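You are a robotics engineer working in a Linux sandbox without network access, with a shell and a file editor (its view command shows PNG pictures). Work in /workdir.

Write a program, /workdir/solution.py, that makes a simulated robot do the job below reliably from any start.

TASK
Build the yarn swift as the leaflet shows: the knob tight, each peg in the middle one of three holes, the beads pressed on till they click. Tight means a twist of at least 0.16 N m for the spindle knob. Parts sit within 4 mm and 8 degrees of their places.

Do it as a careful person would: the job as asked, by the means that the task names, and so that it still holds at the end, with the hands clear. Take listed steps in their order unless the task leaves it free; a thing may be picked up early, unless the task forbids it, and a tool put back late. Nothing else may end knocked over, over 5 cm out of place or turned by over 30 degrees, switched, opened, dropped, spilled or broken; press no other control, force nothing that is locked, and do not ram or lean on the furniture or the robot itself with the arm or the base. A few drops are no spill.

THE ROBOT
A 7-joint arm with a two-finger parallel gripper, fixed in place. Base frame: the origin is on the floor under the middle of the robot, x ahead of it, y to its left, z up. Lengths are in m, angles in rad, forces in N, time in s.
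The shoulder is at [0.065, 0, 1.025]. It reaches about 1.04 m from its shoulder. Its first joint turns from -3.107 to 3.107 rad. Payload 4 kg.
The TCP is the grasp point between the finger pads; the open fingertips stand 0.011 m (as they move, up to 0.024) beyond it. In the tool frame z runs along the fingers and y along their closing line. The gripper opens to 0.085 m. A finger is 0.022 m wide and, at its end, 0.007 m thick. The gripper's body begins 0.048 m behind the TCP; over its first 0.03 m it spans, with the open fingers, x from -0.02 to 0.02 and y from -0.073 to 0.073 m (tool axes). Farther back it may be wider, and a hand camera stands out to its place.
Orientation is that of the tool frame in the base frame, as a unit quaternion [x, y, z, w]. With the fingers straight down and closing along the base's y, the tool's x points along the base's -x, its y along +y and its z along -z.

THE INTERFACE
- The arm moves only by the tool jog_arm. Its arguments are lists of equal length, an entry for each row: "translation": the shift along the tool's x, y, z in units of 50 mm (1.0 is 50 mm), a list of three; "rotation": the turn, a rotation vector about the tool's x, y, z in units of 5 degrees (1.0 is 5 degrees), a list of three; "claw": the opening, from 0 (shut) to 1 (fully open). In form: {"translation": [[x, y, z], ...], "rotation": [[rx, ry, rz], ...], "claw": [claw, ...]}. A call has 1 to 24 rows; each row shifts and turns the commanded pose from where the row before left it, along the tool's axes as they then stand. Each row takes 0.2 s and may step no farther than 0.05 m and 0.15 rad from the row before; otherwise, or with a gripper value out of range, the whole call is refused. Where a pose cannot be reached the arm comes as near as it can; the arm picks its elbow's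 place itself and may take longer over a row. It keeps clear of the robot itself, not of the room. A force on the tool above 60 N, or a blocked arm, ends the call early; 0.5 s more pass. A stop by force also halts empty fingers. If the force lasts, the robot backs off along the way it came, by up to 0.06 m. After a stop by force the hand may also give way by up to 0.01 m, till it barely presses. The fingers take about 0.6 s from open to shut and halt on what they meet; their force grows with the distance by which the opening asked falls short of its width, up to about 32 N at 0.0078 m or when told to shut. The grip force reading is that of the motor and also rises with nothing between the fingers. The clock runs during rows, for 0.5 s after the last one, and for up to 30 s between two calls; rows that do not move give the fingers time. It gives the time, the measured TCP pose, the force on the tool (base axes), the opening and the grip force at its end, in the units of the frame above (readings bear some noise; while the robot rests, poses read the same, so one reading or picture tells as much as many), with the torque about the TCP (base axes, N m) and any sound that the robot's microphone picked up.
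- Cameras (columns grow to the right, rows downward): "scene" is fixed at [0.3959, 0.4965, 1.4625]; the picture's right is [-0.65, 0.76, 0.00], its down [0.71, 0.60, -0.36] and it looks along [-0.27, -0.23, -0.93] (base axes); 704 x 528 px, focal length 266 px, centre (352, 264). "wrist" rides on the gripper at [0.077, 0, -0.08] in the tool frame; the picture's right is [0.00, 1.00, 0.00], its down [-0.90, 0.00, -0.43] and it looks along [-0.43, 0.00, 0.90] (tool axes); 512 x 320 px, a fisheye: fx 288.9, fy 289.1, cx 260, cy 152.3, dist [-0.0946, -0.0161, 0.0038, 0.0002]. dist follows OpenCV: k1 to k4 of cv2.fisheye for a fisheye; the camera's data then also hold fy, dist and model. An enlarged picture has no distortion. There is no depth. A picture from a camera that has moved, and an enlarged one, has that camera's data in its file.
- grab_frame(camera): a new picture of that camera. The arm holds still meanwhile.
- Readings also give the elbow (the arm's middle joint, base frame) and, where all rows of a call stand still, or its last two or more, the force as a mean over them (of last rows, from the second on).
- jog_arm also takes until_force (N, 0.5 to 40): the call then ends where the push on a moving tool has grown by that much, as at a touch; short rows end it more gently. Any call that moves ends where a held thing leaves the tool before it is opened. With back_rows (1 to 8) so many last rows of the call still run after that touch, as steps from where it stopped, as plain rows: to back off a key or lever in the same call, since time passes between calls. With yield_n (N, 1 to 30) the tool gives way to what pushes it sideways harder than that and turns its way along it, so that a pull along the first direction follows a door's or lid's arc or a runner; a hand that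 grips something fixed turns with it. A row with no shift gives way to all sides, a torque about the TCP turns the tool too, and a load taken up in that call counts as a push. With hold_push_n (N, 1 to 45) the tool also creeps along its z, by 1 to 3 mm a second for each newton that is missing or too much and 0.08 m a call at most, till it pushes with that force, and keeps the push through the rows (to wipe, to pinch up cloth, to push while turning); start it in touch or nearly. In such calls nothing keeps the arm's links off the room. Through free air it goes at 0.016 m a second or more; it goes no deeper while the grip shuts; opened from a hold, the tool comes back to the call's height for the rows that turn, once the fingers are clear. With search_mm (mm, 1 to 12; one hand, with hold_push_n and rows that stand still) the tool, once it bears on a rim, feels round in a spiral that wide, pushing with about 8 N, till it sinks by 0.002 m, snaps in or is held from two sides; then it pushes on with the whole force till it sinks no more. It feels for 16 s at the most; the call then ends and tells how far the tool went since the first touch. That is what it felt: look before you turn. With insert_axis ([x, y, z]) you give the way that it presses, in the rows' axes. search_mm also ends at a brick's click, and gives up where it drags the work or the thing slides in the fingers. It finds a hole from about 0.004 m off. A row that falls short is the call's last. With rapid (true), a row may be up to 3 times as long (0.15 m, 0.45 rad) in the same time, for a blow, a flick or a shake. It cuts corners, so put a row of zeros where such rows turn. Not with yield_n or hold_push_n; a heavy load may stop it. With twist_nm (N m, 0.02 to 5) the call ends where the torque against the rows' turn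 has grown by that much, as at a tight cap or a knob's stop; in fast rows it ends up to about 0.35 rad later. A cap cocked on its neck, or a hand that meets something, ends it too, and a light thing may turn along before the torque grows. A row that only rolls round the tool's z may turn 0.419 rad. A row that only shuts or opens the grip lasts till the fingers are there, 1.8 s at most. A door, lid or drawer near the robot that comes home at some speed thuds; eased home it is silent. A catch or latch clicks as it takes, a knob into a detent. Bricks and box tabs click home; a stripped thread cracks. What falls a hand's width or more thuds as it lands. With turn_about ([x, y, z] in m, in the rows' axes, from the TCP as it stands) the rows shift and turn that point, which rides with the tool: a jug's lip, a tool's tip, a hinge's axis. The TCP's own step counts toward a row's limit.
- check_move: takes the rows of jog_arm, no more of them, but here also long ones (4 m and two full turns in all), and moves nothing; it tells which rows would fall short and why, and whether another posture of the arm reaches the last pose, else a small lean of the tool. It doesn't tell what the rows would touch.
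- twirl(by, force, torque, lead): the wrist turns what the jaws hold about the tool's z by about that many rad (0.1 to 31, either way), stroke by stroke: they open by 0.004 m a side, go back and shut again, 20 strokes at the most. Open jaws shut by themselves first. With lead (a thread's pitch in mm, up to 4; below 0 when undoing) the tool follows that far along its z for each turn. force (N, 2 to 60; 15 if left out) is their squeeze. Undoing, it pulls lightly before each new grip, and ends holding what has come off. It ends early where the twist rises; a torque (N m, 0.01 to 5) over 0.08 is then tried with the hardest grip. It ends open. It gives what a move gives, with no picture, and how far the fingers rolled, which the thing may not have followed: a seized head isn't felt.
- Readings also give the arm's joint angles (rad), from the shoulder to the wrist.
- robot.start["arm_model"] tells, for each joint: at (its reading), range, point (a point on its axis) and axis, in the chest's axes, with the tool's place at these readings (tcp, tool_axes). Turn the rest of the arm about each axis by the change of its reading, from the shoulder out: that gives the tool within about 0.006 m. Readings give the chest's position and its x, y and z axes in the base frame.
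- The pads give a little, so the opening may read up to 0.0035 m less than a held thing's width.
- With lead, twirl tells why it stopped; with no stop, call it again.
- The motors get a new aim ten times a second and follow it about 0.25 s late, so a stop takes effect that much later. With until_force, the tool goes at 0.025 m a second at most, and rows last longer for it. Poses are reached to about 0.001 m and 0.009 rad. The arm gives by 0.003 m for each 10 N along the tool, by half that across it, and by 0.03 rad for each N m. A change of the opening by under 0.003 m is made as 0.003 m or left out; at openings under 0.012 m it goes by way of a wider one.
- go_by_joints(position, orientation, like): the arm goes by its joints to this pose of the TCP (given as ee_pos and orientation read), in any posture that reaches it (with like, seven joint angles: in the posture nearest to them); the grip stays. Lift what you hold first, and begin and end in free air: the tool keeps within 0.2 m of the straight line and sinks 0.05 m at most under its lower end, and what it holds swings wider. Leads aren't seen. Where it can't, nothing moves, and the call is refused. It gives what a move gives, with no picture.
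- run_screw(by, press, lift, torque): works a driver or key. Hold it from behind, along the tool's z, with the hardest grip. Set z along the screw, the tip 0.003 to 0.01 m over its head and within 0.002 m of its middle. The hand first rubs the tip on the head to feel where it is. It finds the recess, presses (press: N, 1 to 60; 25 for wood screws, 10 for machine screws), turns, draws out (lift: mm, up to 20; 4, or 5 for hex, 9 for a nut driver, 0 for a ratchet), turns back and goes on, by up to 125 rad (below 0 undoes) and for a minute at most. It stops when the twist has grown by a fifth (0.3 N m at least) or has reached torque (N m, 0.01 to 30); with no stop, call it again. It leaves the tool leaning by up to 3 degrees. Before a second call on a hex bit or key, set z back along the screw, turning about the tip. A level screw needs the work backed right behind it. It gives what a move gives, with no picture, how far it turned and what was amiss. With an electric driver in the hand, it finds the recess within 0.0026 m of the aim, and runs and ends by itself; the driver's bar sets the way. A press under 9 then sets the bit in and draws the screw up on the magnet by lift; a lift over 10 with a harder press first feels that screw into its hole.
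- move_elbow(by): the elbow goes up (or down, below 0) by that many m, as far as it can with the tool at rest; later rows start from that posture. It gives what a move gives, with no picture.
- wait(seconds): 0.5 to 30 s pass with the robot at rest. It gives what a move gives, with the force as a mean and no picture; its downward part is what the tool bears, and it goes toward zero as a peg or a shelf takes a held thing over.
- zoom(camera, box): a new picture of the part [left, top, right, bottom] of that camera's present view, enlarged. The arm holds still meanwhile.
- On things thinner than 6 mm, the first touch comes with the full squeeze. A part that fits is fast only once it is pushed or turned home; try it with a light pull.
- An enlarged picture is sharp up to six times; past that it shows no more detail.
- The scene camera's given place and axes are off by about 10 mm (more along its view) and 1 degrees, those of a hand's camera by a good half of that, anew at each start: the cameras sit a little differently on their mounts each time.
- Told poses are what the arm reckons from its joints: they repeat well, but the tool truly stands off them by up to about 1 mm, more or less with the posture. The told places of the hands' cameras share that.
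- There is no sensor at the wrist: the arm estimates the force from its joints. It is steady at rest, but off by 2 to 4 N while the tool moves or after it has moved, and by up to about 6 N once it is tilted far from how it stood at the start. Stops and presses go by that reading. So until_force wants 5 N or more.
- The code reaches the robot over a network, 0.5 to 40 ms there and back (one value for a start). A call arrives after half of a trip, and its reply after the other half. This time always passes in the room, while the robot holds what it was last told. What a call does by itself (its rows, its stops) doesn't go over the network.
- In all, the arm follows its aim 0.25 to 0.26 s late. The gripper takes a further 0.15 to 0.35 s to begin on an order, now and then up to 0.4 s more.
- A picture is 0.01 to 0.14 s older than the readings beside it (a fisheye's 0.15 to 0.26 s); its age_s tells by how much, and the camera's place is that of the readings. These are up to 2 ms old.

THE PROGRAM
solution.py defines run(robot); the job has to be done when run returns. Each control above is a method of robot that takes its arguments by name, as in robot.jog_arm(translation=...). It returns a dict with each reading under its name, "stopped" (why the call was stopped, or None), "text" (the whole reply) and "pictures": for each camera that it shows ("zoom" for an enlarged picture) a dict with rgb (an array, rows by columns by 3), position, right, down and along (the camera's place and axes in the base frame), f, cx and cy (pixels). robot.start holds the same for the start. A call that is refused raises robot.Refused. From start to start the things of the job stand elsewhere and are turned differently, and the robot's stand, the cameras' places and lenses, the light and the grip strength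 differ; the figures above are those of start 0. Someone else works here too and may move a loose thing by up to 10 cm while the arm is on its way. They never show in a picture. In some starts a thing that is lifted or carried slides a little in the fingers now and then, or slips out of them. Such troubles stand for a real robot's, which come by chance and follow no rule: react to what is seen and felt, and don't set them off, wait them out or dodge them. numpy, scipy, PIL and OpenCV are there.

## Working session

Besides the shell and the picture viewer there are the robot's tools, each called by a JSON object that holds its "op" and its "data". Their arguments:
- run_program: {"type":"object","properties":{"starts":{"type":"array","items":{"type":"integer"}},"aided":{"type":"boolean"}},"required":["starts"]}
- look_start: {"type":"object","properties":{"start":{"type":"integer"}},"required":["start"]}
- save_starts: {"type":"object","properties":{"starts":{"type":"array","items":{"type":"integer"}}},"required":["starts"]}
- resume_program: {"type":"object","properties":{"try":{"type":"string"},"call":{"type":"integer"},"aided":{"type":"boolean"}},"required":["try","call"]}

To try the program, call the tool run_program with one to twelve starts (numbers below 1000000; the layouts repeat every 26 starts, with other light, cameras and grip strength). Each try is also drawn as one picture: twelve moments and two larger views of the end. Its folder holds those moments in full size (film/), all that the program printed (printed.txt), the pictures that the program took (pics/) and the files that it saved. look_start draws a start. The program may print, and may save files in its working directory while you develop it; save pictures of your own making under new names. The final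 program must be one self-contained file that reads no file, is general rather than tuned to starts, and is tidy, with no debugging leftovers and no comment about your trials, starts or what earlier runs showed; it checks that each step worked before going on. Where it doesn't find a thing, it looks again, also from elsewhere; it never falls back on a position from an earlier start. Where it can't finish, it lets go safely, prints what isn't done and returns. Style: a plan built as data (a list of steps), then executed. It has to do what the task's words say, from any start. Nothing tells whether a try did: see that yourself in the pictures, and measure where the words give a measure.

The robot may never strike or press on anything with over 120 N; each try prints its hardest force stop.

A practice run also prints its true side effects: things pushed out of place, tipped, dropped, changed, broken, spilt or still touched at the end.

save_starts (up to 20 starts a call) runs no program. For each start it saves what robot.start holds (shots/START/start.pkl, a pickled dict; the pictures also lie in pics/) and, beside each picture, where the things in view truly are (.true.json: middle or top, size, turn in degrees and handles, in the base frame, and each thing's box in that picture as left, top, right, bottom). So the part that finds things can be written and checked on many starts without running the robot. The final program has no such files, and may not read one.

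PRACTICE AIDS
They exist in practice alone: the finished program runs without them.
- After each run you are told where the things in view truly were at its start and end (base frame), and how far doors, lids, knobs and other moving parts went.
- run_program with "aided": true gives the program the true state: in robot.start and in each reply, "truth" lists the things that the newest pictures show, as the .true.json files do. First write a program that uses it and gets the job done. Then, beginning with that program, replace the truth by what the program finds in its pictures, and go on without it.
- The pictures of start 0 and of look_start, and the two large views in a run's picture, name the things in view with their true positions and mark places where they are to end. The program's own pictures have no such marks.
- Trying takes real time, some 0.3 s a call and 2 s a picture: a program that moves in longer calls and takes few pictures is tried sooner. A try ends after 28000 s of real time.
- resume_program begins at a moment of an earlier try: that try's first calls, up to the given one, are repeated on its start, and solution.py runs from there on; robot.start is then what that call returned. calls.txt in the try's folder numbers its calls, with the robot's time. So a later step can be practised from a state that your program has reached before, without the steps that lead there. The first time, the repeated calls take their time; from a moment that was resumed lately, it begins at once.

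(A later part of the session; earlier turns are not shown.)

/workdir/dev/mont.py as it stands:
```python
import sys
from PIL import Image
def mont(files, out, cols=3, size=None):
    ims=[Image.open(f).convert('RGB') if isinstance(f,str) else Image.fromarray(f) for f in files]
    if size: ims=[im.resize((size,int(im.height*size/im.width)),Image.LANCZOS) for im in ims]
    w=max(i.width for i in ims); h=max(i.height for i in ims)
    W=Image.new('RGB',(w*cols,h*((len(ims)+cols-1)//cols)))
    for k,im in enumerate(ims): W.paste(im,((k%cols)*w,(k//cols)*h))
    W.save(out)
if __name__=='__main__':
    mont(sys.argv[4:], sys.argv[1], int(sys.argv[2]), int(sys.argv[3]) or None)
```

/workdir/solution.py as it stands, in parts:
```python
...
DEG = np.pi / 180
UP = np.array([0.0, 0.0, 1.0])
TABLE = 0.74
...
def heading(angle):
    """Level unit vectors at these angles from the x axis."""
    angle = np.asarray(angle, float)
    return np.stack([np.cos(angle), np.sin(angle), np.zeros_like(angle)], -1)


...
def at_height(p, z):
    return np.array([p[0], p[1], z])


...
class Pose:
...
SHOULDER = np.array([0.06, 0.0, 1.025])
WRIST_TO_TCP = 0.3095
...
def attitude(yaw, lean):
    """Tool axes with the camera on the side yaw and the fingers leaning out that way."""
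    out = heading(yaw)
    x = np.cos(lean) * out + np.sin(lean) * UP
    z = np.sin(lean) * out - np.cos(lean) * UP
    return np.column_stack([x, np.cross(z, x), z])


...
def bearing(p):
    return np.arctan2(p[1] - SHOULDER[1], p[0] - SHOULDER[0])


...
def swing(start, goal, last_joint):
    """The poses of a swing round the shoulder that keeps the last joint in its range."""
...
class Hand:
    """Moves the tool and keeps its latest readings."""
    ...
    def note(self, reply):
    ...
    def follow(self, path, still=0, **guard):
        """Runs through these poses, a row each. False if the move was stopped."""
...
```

{"op": "resume_program", "data": {"try": "023_start6", "call": 73}}

```text
start 6: the program ran to its end; ended at 66 s after 9 calls; force stops 0; side effects: none; picture: runs/024_start6/film.png
truly, at the start (base frame, m): swift base middle [0.522, 0.51, 0.794], turned -135.0 degrees; ball bearing middle [0.734, 0.31, 0.745], turned 92.0 degrees; thrust washer middle [0.781, 0.155, 0.744], turned -133.0 degrees; brass collar middle [0.448, 0.383, 0.746], turned -68.0 degrees; pale arm middle [0.337, 0.395, 0.751], turned -47.0 degrees; dark arm middle [0.22, 0.389, 0.751], turned 136.0 degrees; yarn peg middle [0.55, 0.125, 0.795], turned 126.0 degrees; yarn rest disc middle [0.137, 0.57, 0.745], turned -86.0 degrees; yarn peg middle [0.591, 0.155, 0.795], turned 126.0 degrees; yarn rest disc middle [0.059, 0.755, 0.745], turned -108.0 degrees; yarn peg middle [0.58, 0.085, 0.795], turned 126.0 degrees; yarn rest disc middle [0.335, 0.608, 0.745], turned -57.0 degrees; yarn peg middle [0.62, 0.114, 0.795], turned 126.0 degrees; yarn rest disc middle [0.101, 0.674, 0.745], turned 174.0 degrees; spindle knob middle [0.528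, 0.349, 0.749], turned 57.0 degrees; peg bead middle [0.368, 0.463, 0.75], turned -174.0 degrees
truly, at the end (base frame, m): swift base middle [0.522, 0.51, 0.794], turned -135.0 degrees; ball bearing middle [0.734, 0.31, 0.745], turned 92.0 degrees; thrust washer middle [0.781, 0.155, 0.744], turned -133.0 degrees; brass collar middle [0.448, 0.383, 0.746], turned -68.0 degrees; pale arm middle [0.337, 0.395, 0.751], turned -47.0 degrees; dark arm middle [0.22, 0.389, 0.751], turned 136.0 degrees; yarn peg middle [0.55, 0.125, 0.795], turned 126.0 degrees; yarn rest disc middle [0.137, 0.57, 0.745], turned -86.0 degrees; yarn peg middle [0.591, 0.155, 0.795], turned 126.0 degrees; yarn rest disc middle [0.059, 0.755, 0.745], turned -108.0 degrees; yarn peg middle [0.58, 0.085, 0.795], turned 126.0 degrees; yarn rest disc middle [0.335, 0.608, 0.745], turned -57.0 degrees; yarn peg middle [0.62, 0.114, 0.795], turned 126.0 degrees; yarn rest disc middle [0.101, 0.674, 0.745], turned 174.0 degrees; spindle knob middle [0.528, 0.349, 0.749], turned 57.0 degrees; peg bead middle [0.368, 0.463, 0.75], turned -174.0 degrees
 tcp [0.34 0.54 1.01] b63 elbow [0.11 0.14 1.42] side 0.020 q [ 1.26  0.36  0.24  1.8  -0.34  0.3   0.31] 
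every row is in reach
 tcp [0.29 0.57 1.01] b68 elbow [0.1  0.14 1.42] side 0.019 q [ 1.35  0.36  0.22  1.8  -0.3   0.3   0.28] 
 tcp [0.23 0.59 1.01] b74 elbow [0.09 0.15 1.42] side 0.015 q [ 1.42  0.36  0.19  1.8  -0.28  0.3   0.26] 
 tcp [0.18 0.6  1.01] b79 elbow [0.08 0.15 1.42] side 0.013 q [ 1.5   0.36  0.17  1.8  -0.26  0.3   0.23] 
 tcp [0.12 0.61 1.01] b85 elbow [0.06 0.15 1.42] side 0.010 q [ 1.58  0.36  0.15  1.8  -0.22  0.29  0.2 ] 
 tcp [0.06 0.61 1.01] b90 elbow [0.05 0.15 1.42] side 0.008 q [ 1.66  0.36  0.12  1.79 -0.2   0.29  0.18] 
 tcp [0.03 0.61 1.01] b93 elbow [0.05 0.15 1.42] side 0.007 q [ 1.69  0.36  0.11  1.79 -0.18  0.29  0.17] 
up tcp [0.03 0.61 1.01] b93 elbow [0.05 0.15 1.42] side 0.006 q [ 1.69  0.36  0.11  1.79 -0.19  0.29  0.17] 
 [0.09, -0.17, 0.11]
width: 0.0851
grip_force: 0.0
joint angles: [1.689, 0.358, 0.108, 1.792, -0.187, 0.293, 0.173]
elbow: [0.0481, 0.1482, 1.4189]
out of reach, approached as far as the arm can: row 1
chest position: [-0.0, 0.0, 1.025]
chest axes: [[1.0, 0.0, 0.0], [0.0, 1.0, 0.0], [0.0, 0.0, 1.0]]
```

```bash
cd /workdir; cat > dev/e10.py <<'E'
def run(robot):
    Hand.note = _n
    h = Hand(robot)
    print(robot.start['text'])
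    robot.grab_frame(camera='scene')
E
cat dev/p[1-6].py dev/dbg.py dev/e10.py > solution.py
```

```text
(no output)
```

{"op": "resume_program", "data": {"try": "023_start6", "call": 74}}

```text
start 6: the program ran to its end; ended at 62 s after 1 calls; force stops 0; side effects: none; picture: runs/025_start6/film.png
truly, at the start (base frame, m): swift base middle [0.522, 0.51, 0.794], turned -135.0 degrees; ball bearing middle [0.734, 0.31, 0.745], turned 92.0 degrees; thrust washer middle [0.781, 0.155, 0.744], turned -133.0 degrees; brass collar middle [0.448, 0.383, 0.746], turned -68.0 degrees; pale arm middle [0.337, 0.395, 0.751], turned -47.0 degrees; dark arm middle [0.22, 0.389, 0.751], turned 136.0 degrees; yarn peg middle [0.55, 0.125, 0.795], turned 126.0 degrees; yarn rest disc middle [0.137, 0.57, 0.745], turned -86.0 degrees; yarn peg middle [0.591, 0.155, 0.795], turned 126.0 degrees; yarn rest disc middle [0.059, 0.755, 0.745], turned -108.0 degrees; yarn peg middle [0.58, 0.085, 0.795], turned 126.0 degrees; yarn rest disc middle [0.335, 0.608, 0.745], turned -57.0 degrees; yarn peg middle [0.62, 0.114, 0.795], turned 126.0 degrees; yarn rest disc middle [0.101, 0.674, 0.745], turned 174.0 degrees; spindle knob middle [0.528, 0.349, 0.749], turned 57.0 degrees; peg bead middle [0.368, 0.463, 0.75], turned -174.0 degrees
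truly, at the end (base frame, m): swift base middle [0.522, 0.51, 0.794], turned -135.0 degrees; ball bearing middle [0.734, 0.31, 0.745], turned 92.0 degrees; thrust washer middle [0.781, 0.155, 0.744], turned -133.0 degrees; brass collar middle [0.448, 0.383, 0.746], turned -68.0 degrees; pale arm middle [0.337, 0.395, 0.751], turned -47.0 degrees; dark arm middle [0.22, 0.389, 0.751], turned 136.0 degrees; yarn peg middle [0.55, 0.125, 0.795], turned 126.0 degrees; yarn rest disc middle [0.137, 0.57, 0.745], turned -86.0 degrees; yarn peg middle [0.591, 0.155, 0.795], turned 126.0 degrees; yarn rest disc middle [0.059, 0.755, 0.745], turned -108.0 degrees; yarn peg middle [0.58, 0.085, 0.795], turned 126.0 degrees; yarn rest disc middle [0.335, 0.608, 0.745], turned -57.0 degrees; yarn peg middle [0.62, 0.114, 0.795], turned 126.0 degrees; yarn rest disc middle [0.101, 0.674, 0.745], turned 174.0 degrees; spindle knob middle [0.528, 0.349, 0.749], turned 57.0 degrees; peg bead middle [0.368, 0.463, 0.75], turned -174.0 degrees
time_s: 62.3
ee_pos: [0.0351, 0.6121, 1.0098]
orientation: [0.651, 0.677, 0.239, -0.247]
ft_force: [1.8, 0.1, 0.1]
moment: [0.02, -0.05, 0.06]
width: 0.0851
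grip_force: 0.0
joint angles: [1.709, 0.361, 0.133, 1.789, -0.173, 0.297, 0.154]
elbow: [0.0452, 0.1489, 1.4182]
joints allow a turn about the tool's z of: [0.0, -4.014]
the forearm leant on something, up to 47 N
chest position: [-0.0, 0.0, 1.025]
chest axes: [[1.0, 0.0, 0.0], [0.0, 1.0, 0.0], [0.0, 0.0, 1.0]]
hardest press of base, trunk or arm so far: 42 N
stops so far: 1
stopped in row 11: the arm was blocked (forearm on the robot's body); the commanded pose is now the measured one
```

```bash
cd /workdir; ls shots/2 shots/2/pics; python3 dev/mont.py tmp/m.png 3 560 $(for s in 1 2 3 6 9 12; do echo shots/$s/pics/000_scene.png; done)
```

```text
shots/2:
pics
start.pkl

shots/2/pics:
000_scene.json
000_scene.png
000_scene.true.json
000_wrist.json
000_wrist.png
000_wrist.true.json
```

View /workdir/tmp/m.png

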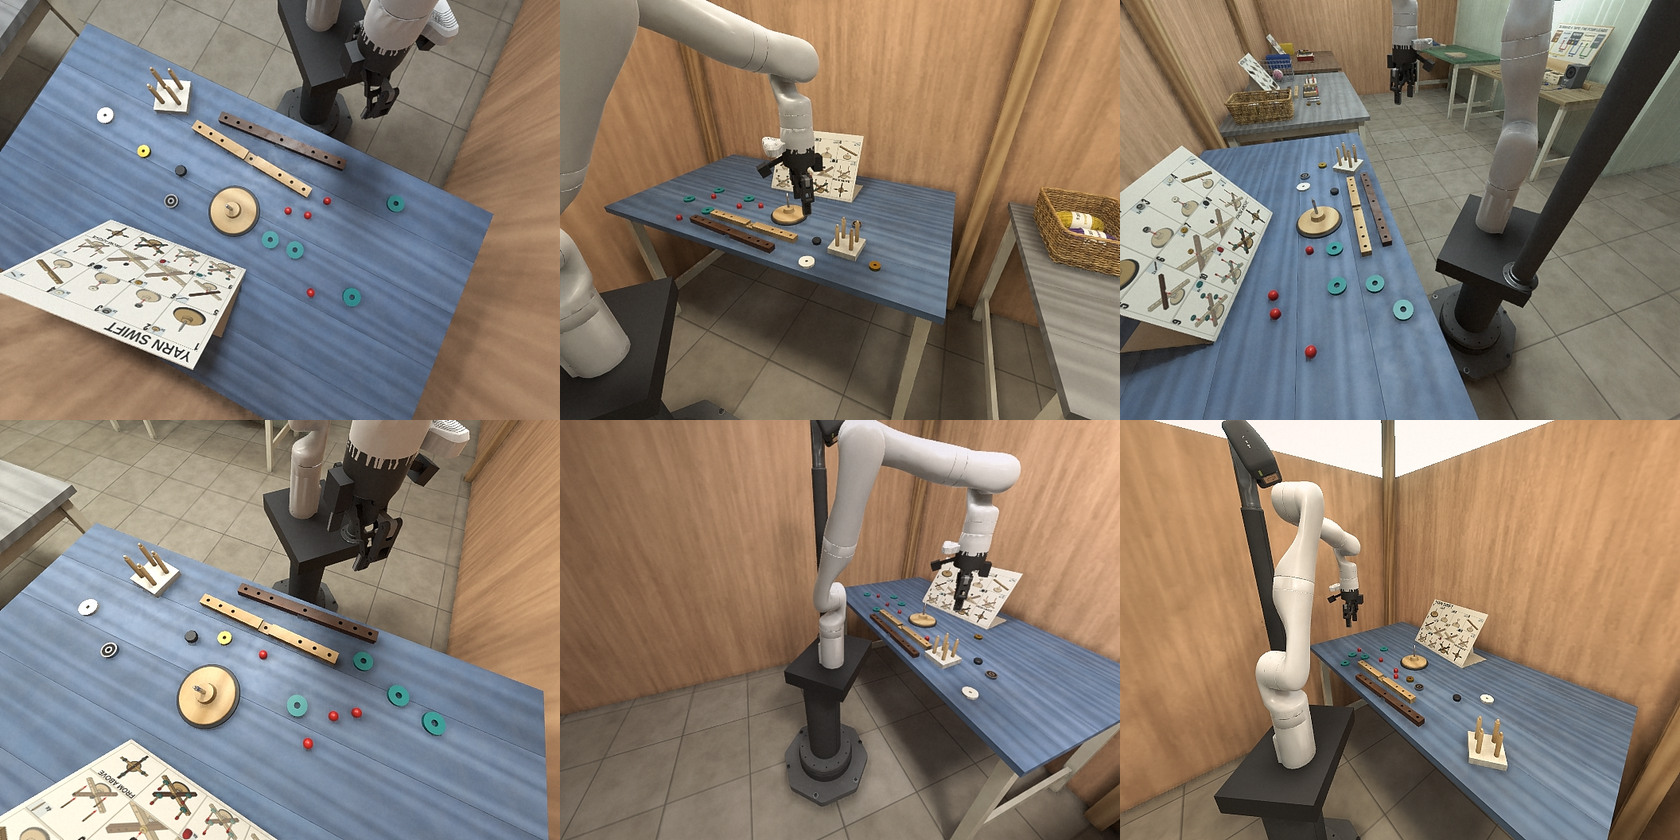

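```bash
cd /workdir; cat > dev/e10.py <<'E'
def run(robot):
    Hand.note = _n
    h = Hand(robot)
    def show(tag=''):
        r = h.reply; e = np.array(r['elbow']); w = h.pose.p - WRIST_TO_TCP*h.pose.R[:,2]
        side = np.cross(UP, heading(bearing(w)))
        print(tag, 't%.1f'%r['time_s'], 'tcp', h.pose.p*1000, 'b%.0f' % (bearing(w)/DEG), 'elbow', e*1000, 'side %.3f' % ((e-SHOULDER)@side), 'q', np.array(r['joint angles']), r['stopped'] or '')
    def swivel(d):
        q = np.array(h.reply['joint angles']); q[[0,2]] -= d
        h.note(robot.go_by_joints(position=h.reply['ee_pos'], orientation=h.reply['orientation'], like=q.tolist())); h.aim = h.pose; show('swivel %.2f' % d)
    def go(r, b, z, lean, roll=0):
        h.follow(swing(h.pose, Pose(at_height(SHOULDER + r*heading(b*DEG), TABLE+z), attitude((b+roll)*DEG, lean*DEG)), h.last_joint)); show('go %s %s %s %s' % (r,b,lean, roll))
    show()
    swivel(.6)
    go(.61, 75, .27, 40); go(.61, 85, .27, 40)
    go(.61, 63, .27, 40); go(.61, 20, .27, 40); go(.61, 63, .27, 40)
    go(.5, 63, .2, 25); swivel(.6);  go(.5, 80, .2, 25); go(.5, 80, .2, 25, 90); go(.5, 80, .2, 25, -90); go(.5, 80, .2, 25, 0)
    go(.75, 70, .2, 25); swivel(.6); go(.75, 80, .2, 25); swivel(.6); go(.75, 90, .2, 25)
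    print(h.reply['text'])
E
cat dev/p[1-6].py dev/dbg.py dev/e10.py > solution.py
```

```text
(no output)
```

{"op": "resume_program", "data": {"try": "023_start6", "call": 73}}

```text
start 6: the program ran to its end; ended at 100 s after 18 calls; force stops 0; side effects: none; picture: runs/026_start6/film.png
truly, at the start (base frame, m): swift base middle [0.522, 0.51, 0.794], turned -135.0 degrees; ball bearing middle [0.734, 0.31, 0.745], turned 92.0 degrees; thrust washer middle [0.781, 0.155, 0.744], turned -133.0 degrees; brass collar middle [0.448, 0.383, 0.746], turned -68.0 degrees; pale arm middle [0.337, 0.395, 0.751], turned -47.0 degrees; dark arm middle [0.22, 0.389, 0.751], turned 136.0 degrees; yarn peg middle [0.55, 0.125, 0.795], turned 126.0 degrees; yarn rest disc middle [0.137, 0.57, 0.745], turned -86.0 degrees; yarn peg middle [0.591, 0.155, 0.795], turned 126.0 degrees; yarn rest disc middle [0.059, 0.755, 0.745], turned -108.0 degrees; yarn peg middle [0.58, 0.085, 0.795], turned 126.0 degrees; yarn rest disc middle [0.335, 0.608, 0.745], turned -57.0 degrees; yarn peg middle [0.62, 0.114, 0.795], turned 126.0 degrees; yarn rest disc middle [0.101, 0.674, 0.745], turned 174.0 degrees; spindle knob middle [0.528, 0.349, 0.749], turned 57.0 degrees; peg bead middle [0.368, 0.463, 0.75], turned -174.0 degrees
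truly, at the end (base frame, m): swift base middle [0.522, 0.51, 0.794], turned -135.0 degrees; ball bearing middle [0.734, 0.31, 0.745], turned 92.0 degrees; thrust washer middle [0.781, 0.155, 0.744], turned -133.0 degrees; brass collar middle [0.448, 0.383, 0.746], turned -68.0 degrees; pale arm middle [0.337, 0.395, 0.751], turned -47.0 degrees; dark arm middle [0.22, 0.389, 0.751], turned 136.0 degrees; yarn peg middle [0.55, 0.125, 0.795], turned 126.0 degrees; yarn rest disc middle [0.137, 0.57, 0.745], turned -86.0 degrees; yarn peg middle [0.591, 0.155, 0.795], turned 126.0 degrees; yarn rest disc middle [0.059, 0.755, 0.745], turned -108.0 degrees; yarn peg middle [0.58, 0.085, 0.795], turned 126.0 degrees; yarn rest disc middle [0.335, 0.608, 0.745], turned -57.0 degrees; yarn peg middle [0.62, 0.114, 0.795], turned 126.0 degrees; yarn rest disc middle [0.101, 0.674, 0.745], turned 174.0 degrees; spindle knob middle [0.528, 0.349, 0.749], turned 57.0 degrees; peg bead middle [0.368, 0.463, 0.75], turned -174.0 degrees
09] 
go 0.61 85 40 0 t63.9 tcp [ 114.   607.1 1010. ] b85 elbow [  91.2  146.1 1418.2] side -0.018 q [ 1.4   0.36 -0.11  1.78  0.14  0.3  -0.13] 
go 0.61 63 40 0 t66.1 tcp [ 335.9  543.3 1009.5] b63 elbow [ 139.   124.9 1419. ] side -0.013 q [ 1.04  0.36 -0.07  1.79  0.07  0.3  -0.06] 
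go 0.61 20 40 0 t69.8 tcp [ 631.9  208.5 1009.5] b20 elbow [ 199.    48.9 1419. ] side -0.001 q [ 0.37  0.36  0.04  1.79 -0.07  0.3   0.07] 
go 0.61 63 40 0 t73.5 tcp [ 336.7  543.4 1010.2] b63 elbow [ 136.2  127.  1418.9] side -0.011 q [ 1.07  0.36 -0.04  1.78  0.06  0.3  -0.06] 
go 0.5 63 25 0 t75.0 tcp [285.4 444.5 940. ] b63 elbow [ 129.1  109.2 1424.9] side -0.012 q [ 1.05  0.31 -0.06  1.97  0.05  0.42 -0.05] 
swivel 0.60 t76.8 tcp [285.6 444.6 939.7] b63 elbow [ 167.9   92.8 1421. ] side -0.054 q [ 0.75  0.35 -0.45  1.96  0.4   0.46 -0.37] 
go 0.5 80 25 0 t78.3 tcp [145.7 492.4 940.2] b80 elbow [ 144.1  120.9 1419.1] side -0.063 q [ 1.01  0.36 -0.51  1.95  0.46  0.47 -0.43] 
go 0.5 80 25 90 t81.8 tcp [146.3 492.1 940.8] b65 elbow [ 358.   170.  1268.8] side -0.200 q [ 0.55  0.97 -1.26  1.43  0.5   1.24  1.24] 
go 0.5 80 25 -90 t88.7 tcp [145.9 491.9 940.9] b95 elbow [  39.9  238.9 1370. ] side 0.000 q [ 1.68  0.61  0.05  1.46  0.42  1.22 -1.98] 
go 0.5 80 25 0 t92.2 tcp [146.6 491.6 941.5] b80 elbow [ 143.   119.1 1420.3] side -0.061 q [ 1.    0.36 -0.51  1.96  0.44  0.46 -0.4 ] 
go 0.75 70 25 0 t94.7 tcp [315.3 704.8 939.6] b70 elbow [ 228.9  280.  1290.2] side -0.062 q [ 1.04  0.9  -0.43  0.96  0.43  0.92 -0.21] 
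swivel 0.60 t96.1 tcp [314.9 704.5 939.1] b70 elbow [ 260.   273.3 1275. ] side -0.094 q [ 0.96  0.94 -0.68  0.96  0.68  0.97 -0.34] 
go 0.75 80 25 0 t97.6 tcp [191.3 738.7 940.4] b80 elbow [ 208.9  305.  1273.9] side -0.093 q [ 1.14  0.95 -0.68  0.95  0.69  0.99 -0.34] 
swivel 0.60 t98.9 tcp [191.3 738.4 940.7] b80 elbow [ 235.   306.1 1255. ] side -0.118 q [ 1.07  1.   -0.89  0.95  0.89  1.06 -0.42] 
go 0.75 90 25 0 t100.5 tcp [ 60.1 750.2 939.3] b90 elbow [ 178.9  332.  1254. ] side -0.120 q [ 1.25  1.   -0.9   0.96  0.92  1.05 -0.44] 
time_s: 100.5
ee_pos: [0.0601, 0.7502, 0.9393]
orientation: [0.691, 0.69, 0.154, -0.15]
ft_force: [1.1, -0.3, -0.9]
moment: [0.19, -0.06, 0.07]
width: 0.0851
grip_force: 0.0
joint angles: [1.248, 1.005, -0.902, 0.96, 0.918, 1.052, -0.442]
elbow: [0.1789, 0.332, 1.254]
joints allow a turn about the tool's z of: [3.491, -3.491]
chest position: [-0.0, 0.0, 1.025]
chest axes: [[1.0, 0.0, 0.0], [0.0, 1.0, 0.0], [0.0, 0.0, 1.0]]
```

```bash
cd /workdir; for s in 0 6; do echo "#### $s"; awk '/== pale arm/{p=1} p' runs/023_start$s/log.txt | grep "^==\|^   v.* \(pale\|dark\) arm\|roll\|^[a-z]" | cut -c1-190 | head -48; done; grep -h "roll" runs/023_start6/log.txt | cut -c60-400
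```

```text
#### 0
== pale arm, notch up  t=345
   v62 pale arm q1.00 n265 at [241.7  419.47   0.28] d [ 0.16 -0.06  0.28] rot [0.   0.   0.02]
   v63 pale arm q0.85 n131 at [354.65 542.92 128.14] d [-0.12  0.39  0.36] rot [ 0.56 -0.06  0.14]
   v64 pale arm q0.96 n185 at [361.45 498.71  62.11] d [ 0.1  -0.23  0.11] rot [-0.06  0.24 -0.32]
== dark arm across it, notch down  t=383
   v65 dark arm q0.98 n249 at [168.26 380.79  -0.69] d [-0.18 -0.31 -0.69] rot [ 0.  0. -0.]
   v66 dark arm q0.92 n121 at [316.12 491.91 127.46] d [-0.08 -0.41  0.03] rot [-0.07  0.18 -0.04]
   v66 pale arm q0.92 n192 at [361.06 498.58  62.  ] d [-0.42 -0.39  0.  ] rot [0.   0.   0.01]
   v67 dark arm q0.97 n174 at [361.6  498.4   62.26] d [ 0.12 -0.56  0.26] rot [0.16 0.11 0.06]
== brass collar on the arms  t=433
== knob, screwed tight  t=465
   t557.4 [361.4 497.8 124.8] F [-0.7  0.6  0.1] M [-0.02, -0.12, 0.19] w50.8  {'fingers rolled': 15.882, 'strokes': 6}
   t617.2 [361.4 498.5 123.5] F [-0.1 -0.2  0.4] M [0.2, -0.19, 0.18] w50.8  {'fingers rolled': 12.566, 'strokes': 5}
   t671.1 [361.9 498.1 122.4] F [-0.1 -0.7 -1.4] M [0.14, -0.09, 0.29] w50.3 the twist at the wrist rose to the torque asked for {'fingers rolled': 8.762, 'strokes': 5}
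== peg 1 in its middle hole  t=675
   v75 pale arm q0.97 n173 at [361.49 498.65  62.  ] d [0.48 0.01 0.  ] rot [0.   0.   0.81]
== peg 2 in its middle hole  t=715
   v78 dark arm q0.88 n165 at [361.14 498.23  62.  ] d [-0.35 -0.42  0.  ] rot [ 0.    0.   -0.34]
== peg 3 in its middle hole  t=752
   v81 pale arm q0.96 n180 at [360.74 498.55  62.  ] d [-0.4   0.31  0.  ] rot [ 0.    0.   -0.23]
peg 3 in its middle hole: the yarn peg isn't in its place; trying again
   v85 pale arm q0.32 n171 at [360.48 505.85  62.  ] d [-0.27  7.3   0.  ] rot [ 0.   0.  -1.6]
   v86 pale arm q0.65 n423 at [361.23 498.55  62.  ] d [-0.12  0.17  0.  ] rot [ 0.    0.   -5.81]
peg 3 in its middle hole: the swift isn't where it was; trying again
   v87 pale arm q0.85 n184 at [361.35 498.62  62.  ] d [0.12 0.07 0.  ] rot [ 0.    0.   -0.06]
peg 3 in its middle hole: the yarn peg isn't in its place; trying again
peg 3 in its middle hole: the fingers can't get at the yarn peg; trying again
peg 3 in its middle hole: the fingers can't get at the yarn peg; trying again
peg 3 in its middle hole: the fingers can't get at the yarn peg; trying again
peg 3 in its middle hole: the fingers can't get at the yarn peg; trying again
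#### 6
== pale arm, notch up  t=419
   v102 pale arm q1.00 n258 at [336.45 395.42   0.16] d [ 0.91 -0.17  0.16] rot [ 0.    0.   -0.03]
   v103 pale arm q0.90 n135 at [514.87 465.51 127.94] d [-0.33 -0.18 -0.04] rot [-0.08  0.1   0.05]
   v104 pale arm q0.98 n184 at [521.7  510.41  62.  ] d [ 0.59  0.55 -0.  ] rot [0.09 0.12 0.46]
== dark arm across it, notch down  t=459
   v105 dark arm q1.00 n225 at [219.86 388.49  -0.43] d [ 0.72 -0.27 -0.43] rot [0.   0.   0.02]
   v106 dark arm q0.92 n103 at [475.42 515.27 128.19] d [-0.17  0.25  0.02] rot [0.1  0.44 0.09]
   v106 pale arm q0.97 n214 at [521.83 510.48  62.  ] d [0.52 0.87 0.  ] rot [0.   0.   0.04]
   v107 dark arm q0.97 n173 at [521.29 510.71  62.44] d [-0.02  1.11  0.44] rot [-0.02  0.01  0.09]
== brass collar on the arms  t=498
== knob, screwed tight  t=529
   t620.8 [521.2 509.7 125.3] F [-0.3  0.2 -1.4] M [-0.08, -0.22, 0.07] w50.0  {'hardest press of base, trunk or arm so far': '42 N', 'fingers rolled': 15.533, 'strokes': 6}
   t680.7 [521.2 510.  125.3] F [0.  0.5 0.3] M [-0.1, -0.08, 0.08] w48.8  {'hardest press of base, trunk or arm so far': '42 N', 'fingers rolled': 12.392, 'strokes': 5}
   t745.4 [521.3 510.5 124.7] F [-0.8  0.7 -0.7] M [-0.22, -0.04, 0.23] w49.1 the twist at the wrist rose to the torque asked for {'hardest press of base, trunk or arm so far': '42 N', 'fing
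== peg 1 in its middle hole  t=749
   v115 pale arm q0.98 n182 at [521.32 510.38  62.  ] d [0.48 0.43 0.  ] rot [ 0.    0.   -0.08]
== peg 2 in its middle hole  t=785
   v118 dark arm q0.89 n117 at [520.66 509.88  62.  ] d [-0.66 -0.5   0.  ] rot [0.   0.   0.31]
== peg 3 in its middle hole  t=822
   v121 pale arm q0.98 n181 at [521.   510.38  62.  ] d [0.34 0.5  0.  ] rot [ 0.    0.   -0.13]
== peg 4 in its middle hole  t=858
   v124 dark arm q0.93 n164 at [520.81 510.27  62.  ] d [-0.19 -0.11  0.  ] rot [ 0.    0.   -0.94]
peg 4 in its middle hole: the yarn peg isn't in its place; trying again
-0.22, 0.07] w50.0  {'hardest press of base, trunk or arm so far': '42 N', 'fingers rolled': 15.533, 'strokes': 6}
8, 0.08] w48.8  {'hardest press of base, trunk or arm so far': '42 N', 'fingers rolled': 12.392, 'strokes': 5}
-0.04, 0.23] w49.1 the twist at the wrist rose to the torque asked for {'hardest press of base, trunk or arm so far': '42 N', 'fingers rolled': 9.652, 'strokes': 6}
```

```bash
cd /workdir; awk '/== peg 1/{p=1} /== peg 2/{p=0} p' runs/023_start0/log.txt | cut -c1-170 | head -60; grep -n "== peg 1" runs/023_start*/log.txt
```

```text
== peg 1 in its middle hole  t=675
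   t679.0 [554.3 190.1 214.7] F [ 0.2 -2.1 -1.4] M [0.34, 0.07, 0.16] w85.2  
   t680.0 [554.4 190.2 214.3] F [ 0.3 -1.7 -1.1] M [0.31, 0.1, 0.16] w85.2  
   t682.0 [554.4 190.2 214.3] F [ 0.2 -1.6 -1.1] M [0.31, 0.11, 0.15] w24.8  
   t683.1 [567.9 196.9 148.6] F [-0.1 -1.1  2.1] M [0.08, 0.01, 0.17] w24.8  
   t684.1 [567.7 196.7 148.7] F [ 0.  -1.2  2. ] M [0.09, 0.02, 0.19] w24.8  
   v74 yarn peg q0.89 n104 at [570.83 197.33   4.38] d [-0.02 -0.1  -0.62] rot [0. 0. 0.]
   t686.0 [568.  195.8 130.1] F [ 0.9 -0.6  2.2] M [-0.01, 0.28, 0.23] w24.8  
   t688.8 [568.2 195.8  88.3] F [ 1.8 -1.5  2.6] M [0.2, 0.33, 0.28] w24.8  
   t690.0 [568.2 195.8  88.5] F [ 1.9 -1.4  2.8] M [0.18, 0.33, 0.3] w13.9  
   t691.7 [568.  196.7 121.6] F [ 0.  -1.  -0.3] M [0.24, 0.01, -0.06] w13.9  
   t697.1 [475.5 488.7 187.2] F [-0.4 -1.4  0.9] M [0.23, -0.08, 0.21] w13.9  
   t698.1 [475.4 488.6 187.4] F [-0.3 -1.5  0.9] M [0.22, -0.06, 0.2] w13.9  
   v75 yarn peg q0.68 n106 at [476.96 491.39 103.57] d [-0.28  0.25 -0.32] rot [ 0.23  0.13 -0.  ]
   v75 pale arm q0.97 n173 at [361.49 498.65  62.  ] d [0.48 0.01 0.  ] rot [0.   0.   0.81]
   t700.3 [499.4 518.4 180.8] F [-0.3 -0.3  0.7] M [0.04, 0.0, -0.03] w13.9  
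   t701.7 [498.3 518.8 171.6] F [ 2.2 -1.6  1.6] M [0.27, 0.33, 0.3] w13.9  
   t702.8 [498.3 518.8 171.7] F [ 2.3 -1.5  1.7] M [0.25, 0.35, 0.29] w13.9  
   t703.9 [496.5 519.3 171.6] F [ 3.1 -0.5  0. ] M [0.25, 0.47, 0.25] w13.9  
   t705.0 [497.9 519.1 171.9] F [1.7 0.3 0.3] M [-0.03, 0.24, 0.1] w13.9  
   t707.7 [498.  519.9 146.7] F [ 1.7 -2.3  4.5] M [0.17, 0.29, 0.37] w13.9  
   t709.4 [498.  519.9 146.9] F [ 1.8 -2.1  3.5] M [0.15, 0.24, 0.36] w13.9  
   t710.3 [497.7 519.9 147.9] F [ 2.  -2.1  1.6] M [0.15, 0.32, 0.36] w13.9  
   t711.4 [497.7 519.9 147.8] F [ 2.3 -2.1  1. ] M [0.19, 0.32, 0.34] w24.8  
   t713.7 [499.2 519.8 208.5] F [ 3.3 -0.7 -1.1] M [0.22, 0.35, 0.02] w24.8  
   t714.7 [499.4 519.7 208.7] F [ 3.2 -0.6 -1. ] M [0.2, 0.34, 0.04] w24.8  
   v76 yarn peg q0.88 n104 at [499.52 521.74  67.82] d [-0.1   0.29  0.32] rot [-0.16  0.08 -0.  ]
runs/023_start0/log.txt:476:== peg 1 in its middle hole  t=675
runs/023_start5/log.txt:601:== peg 1 in its middle hole  t=1017
runs/023_start6/log.txt:624:== peg 1 in its middle hole  t=749
```

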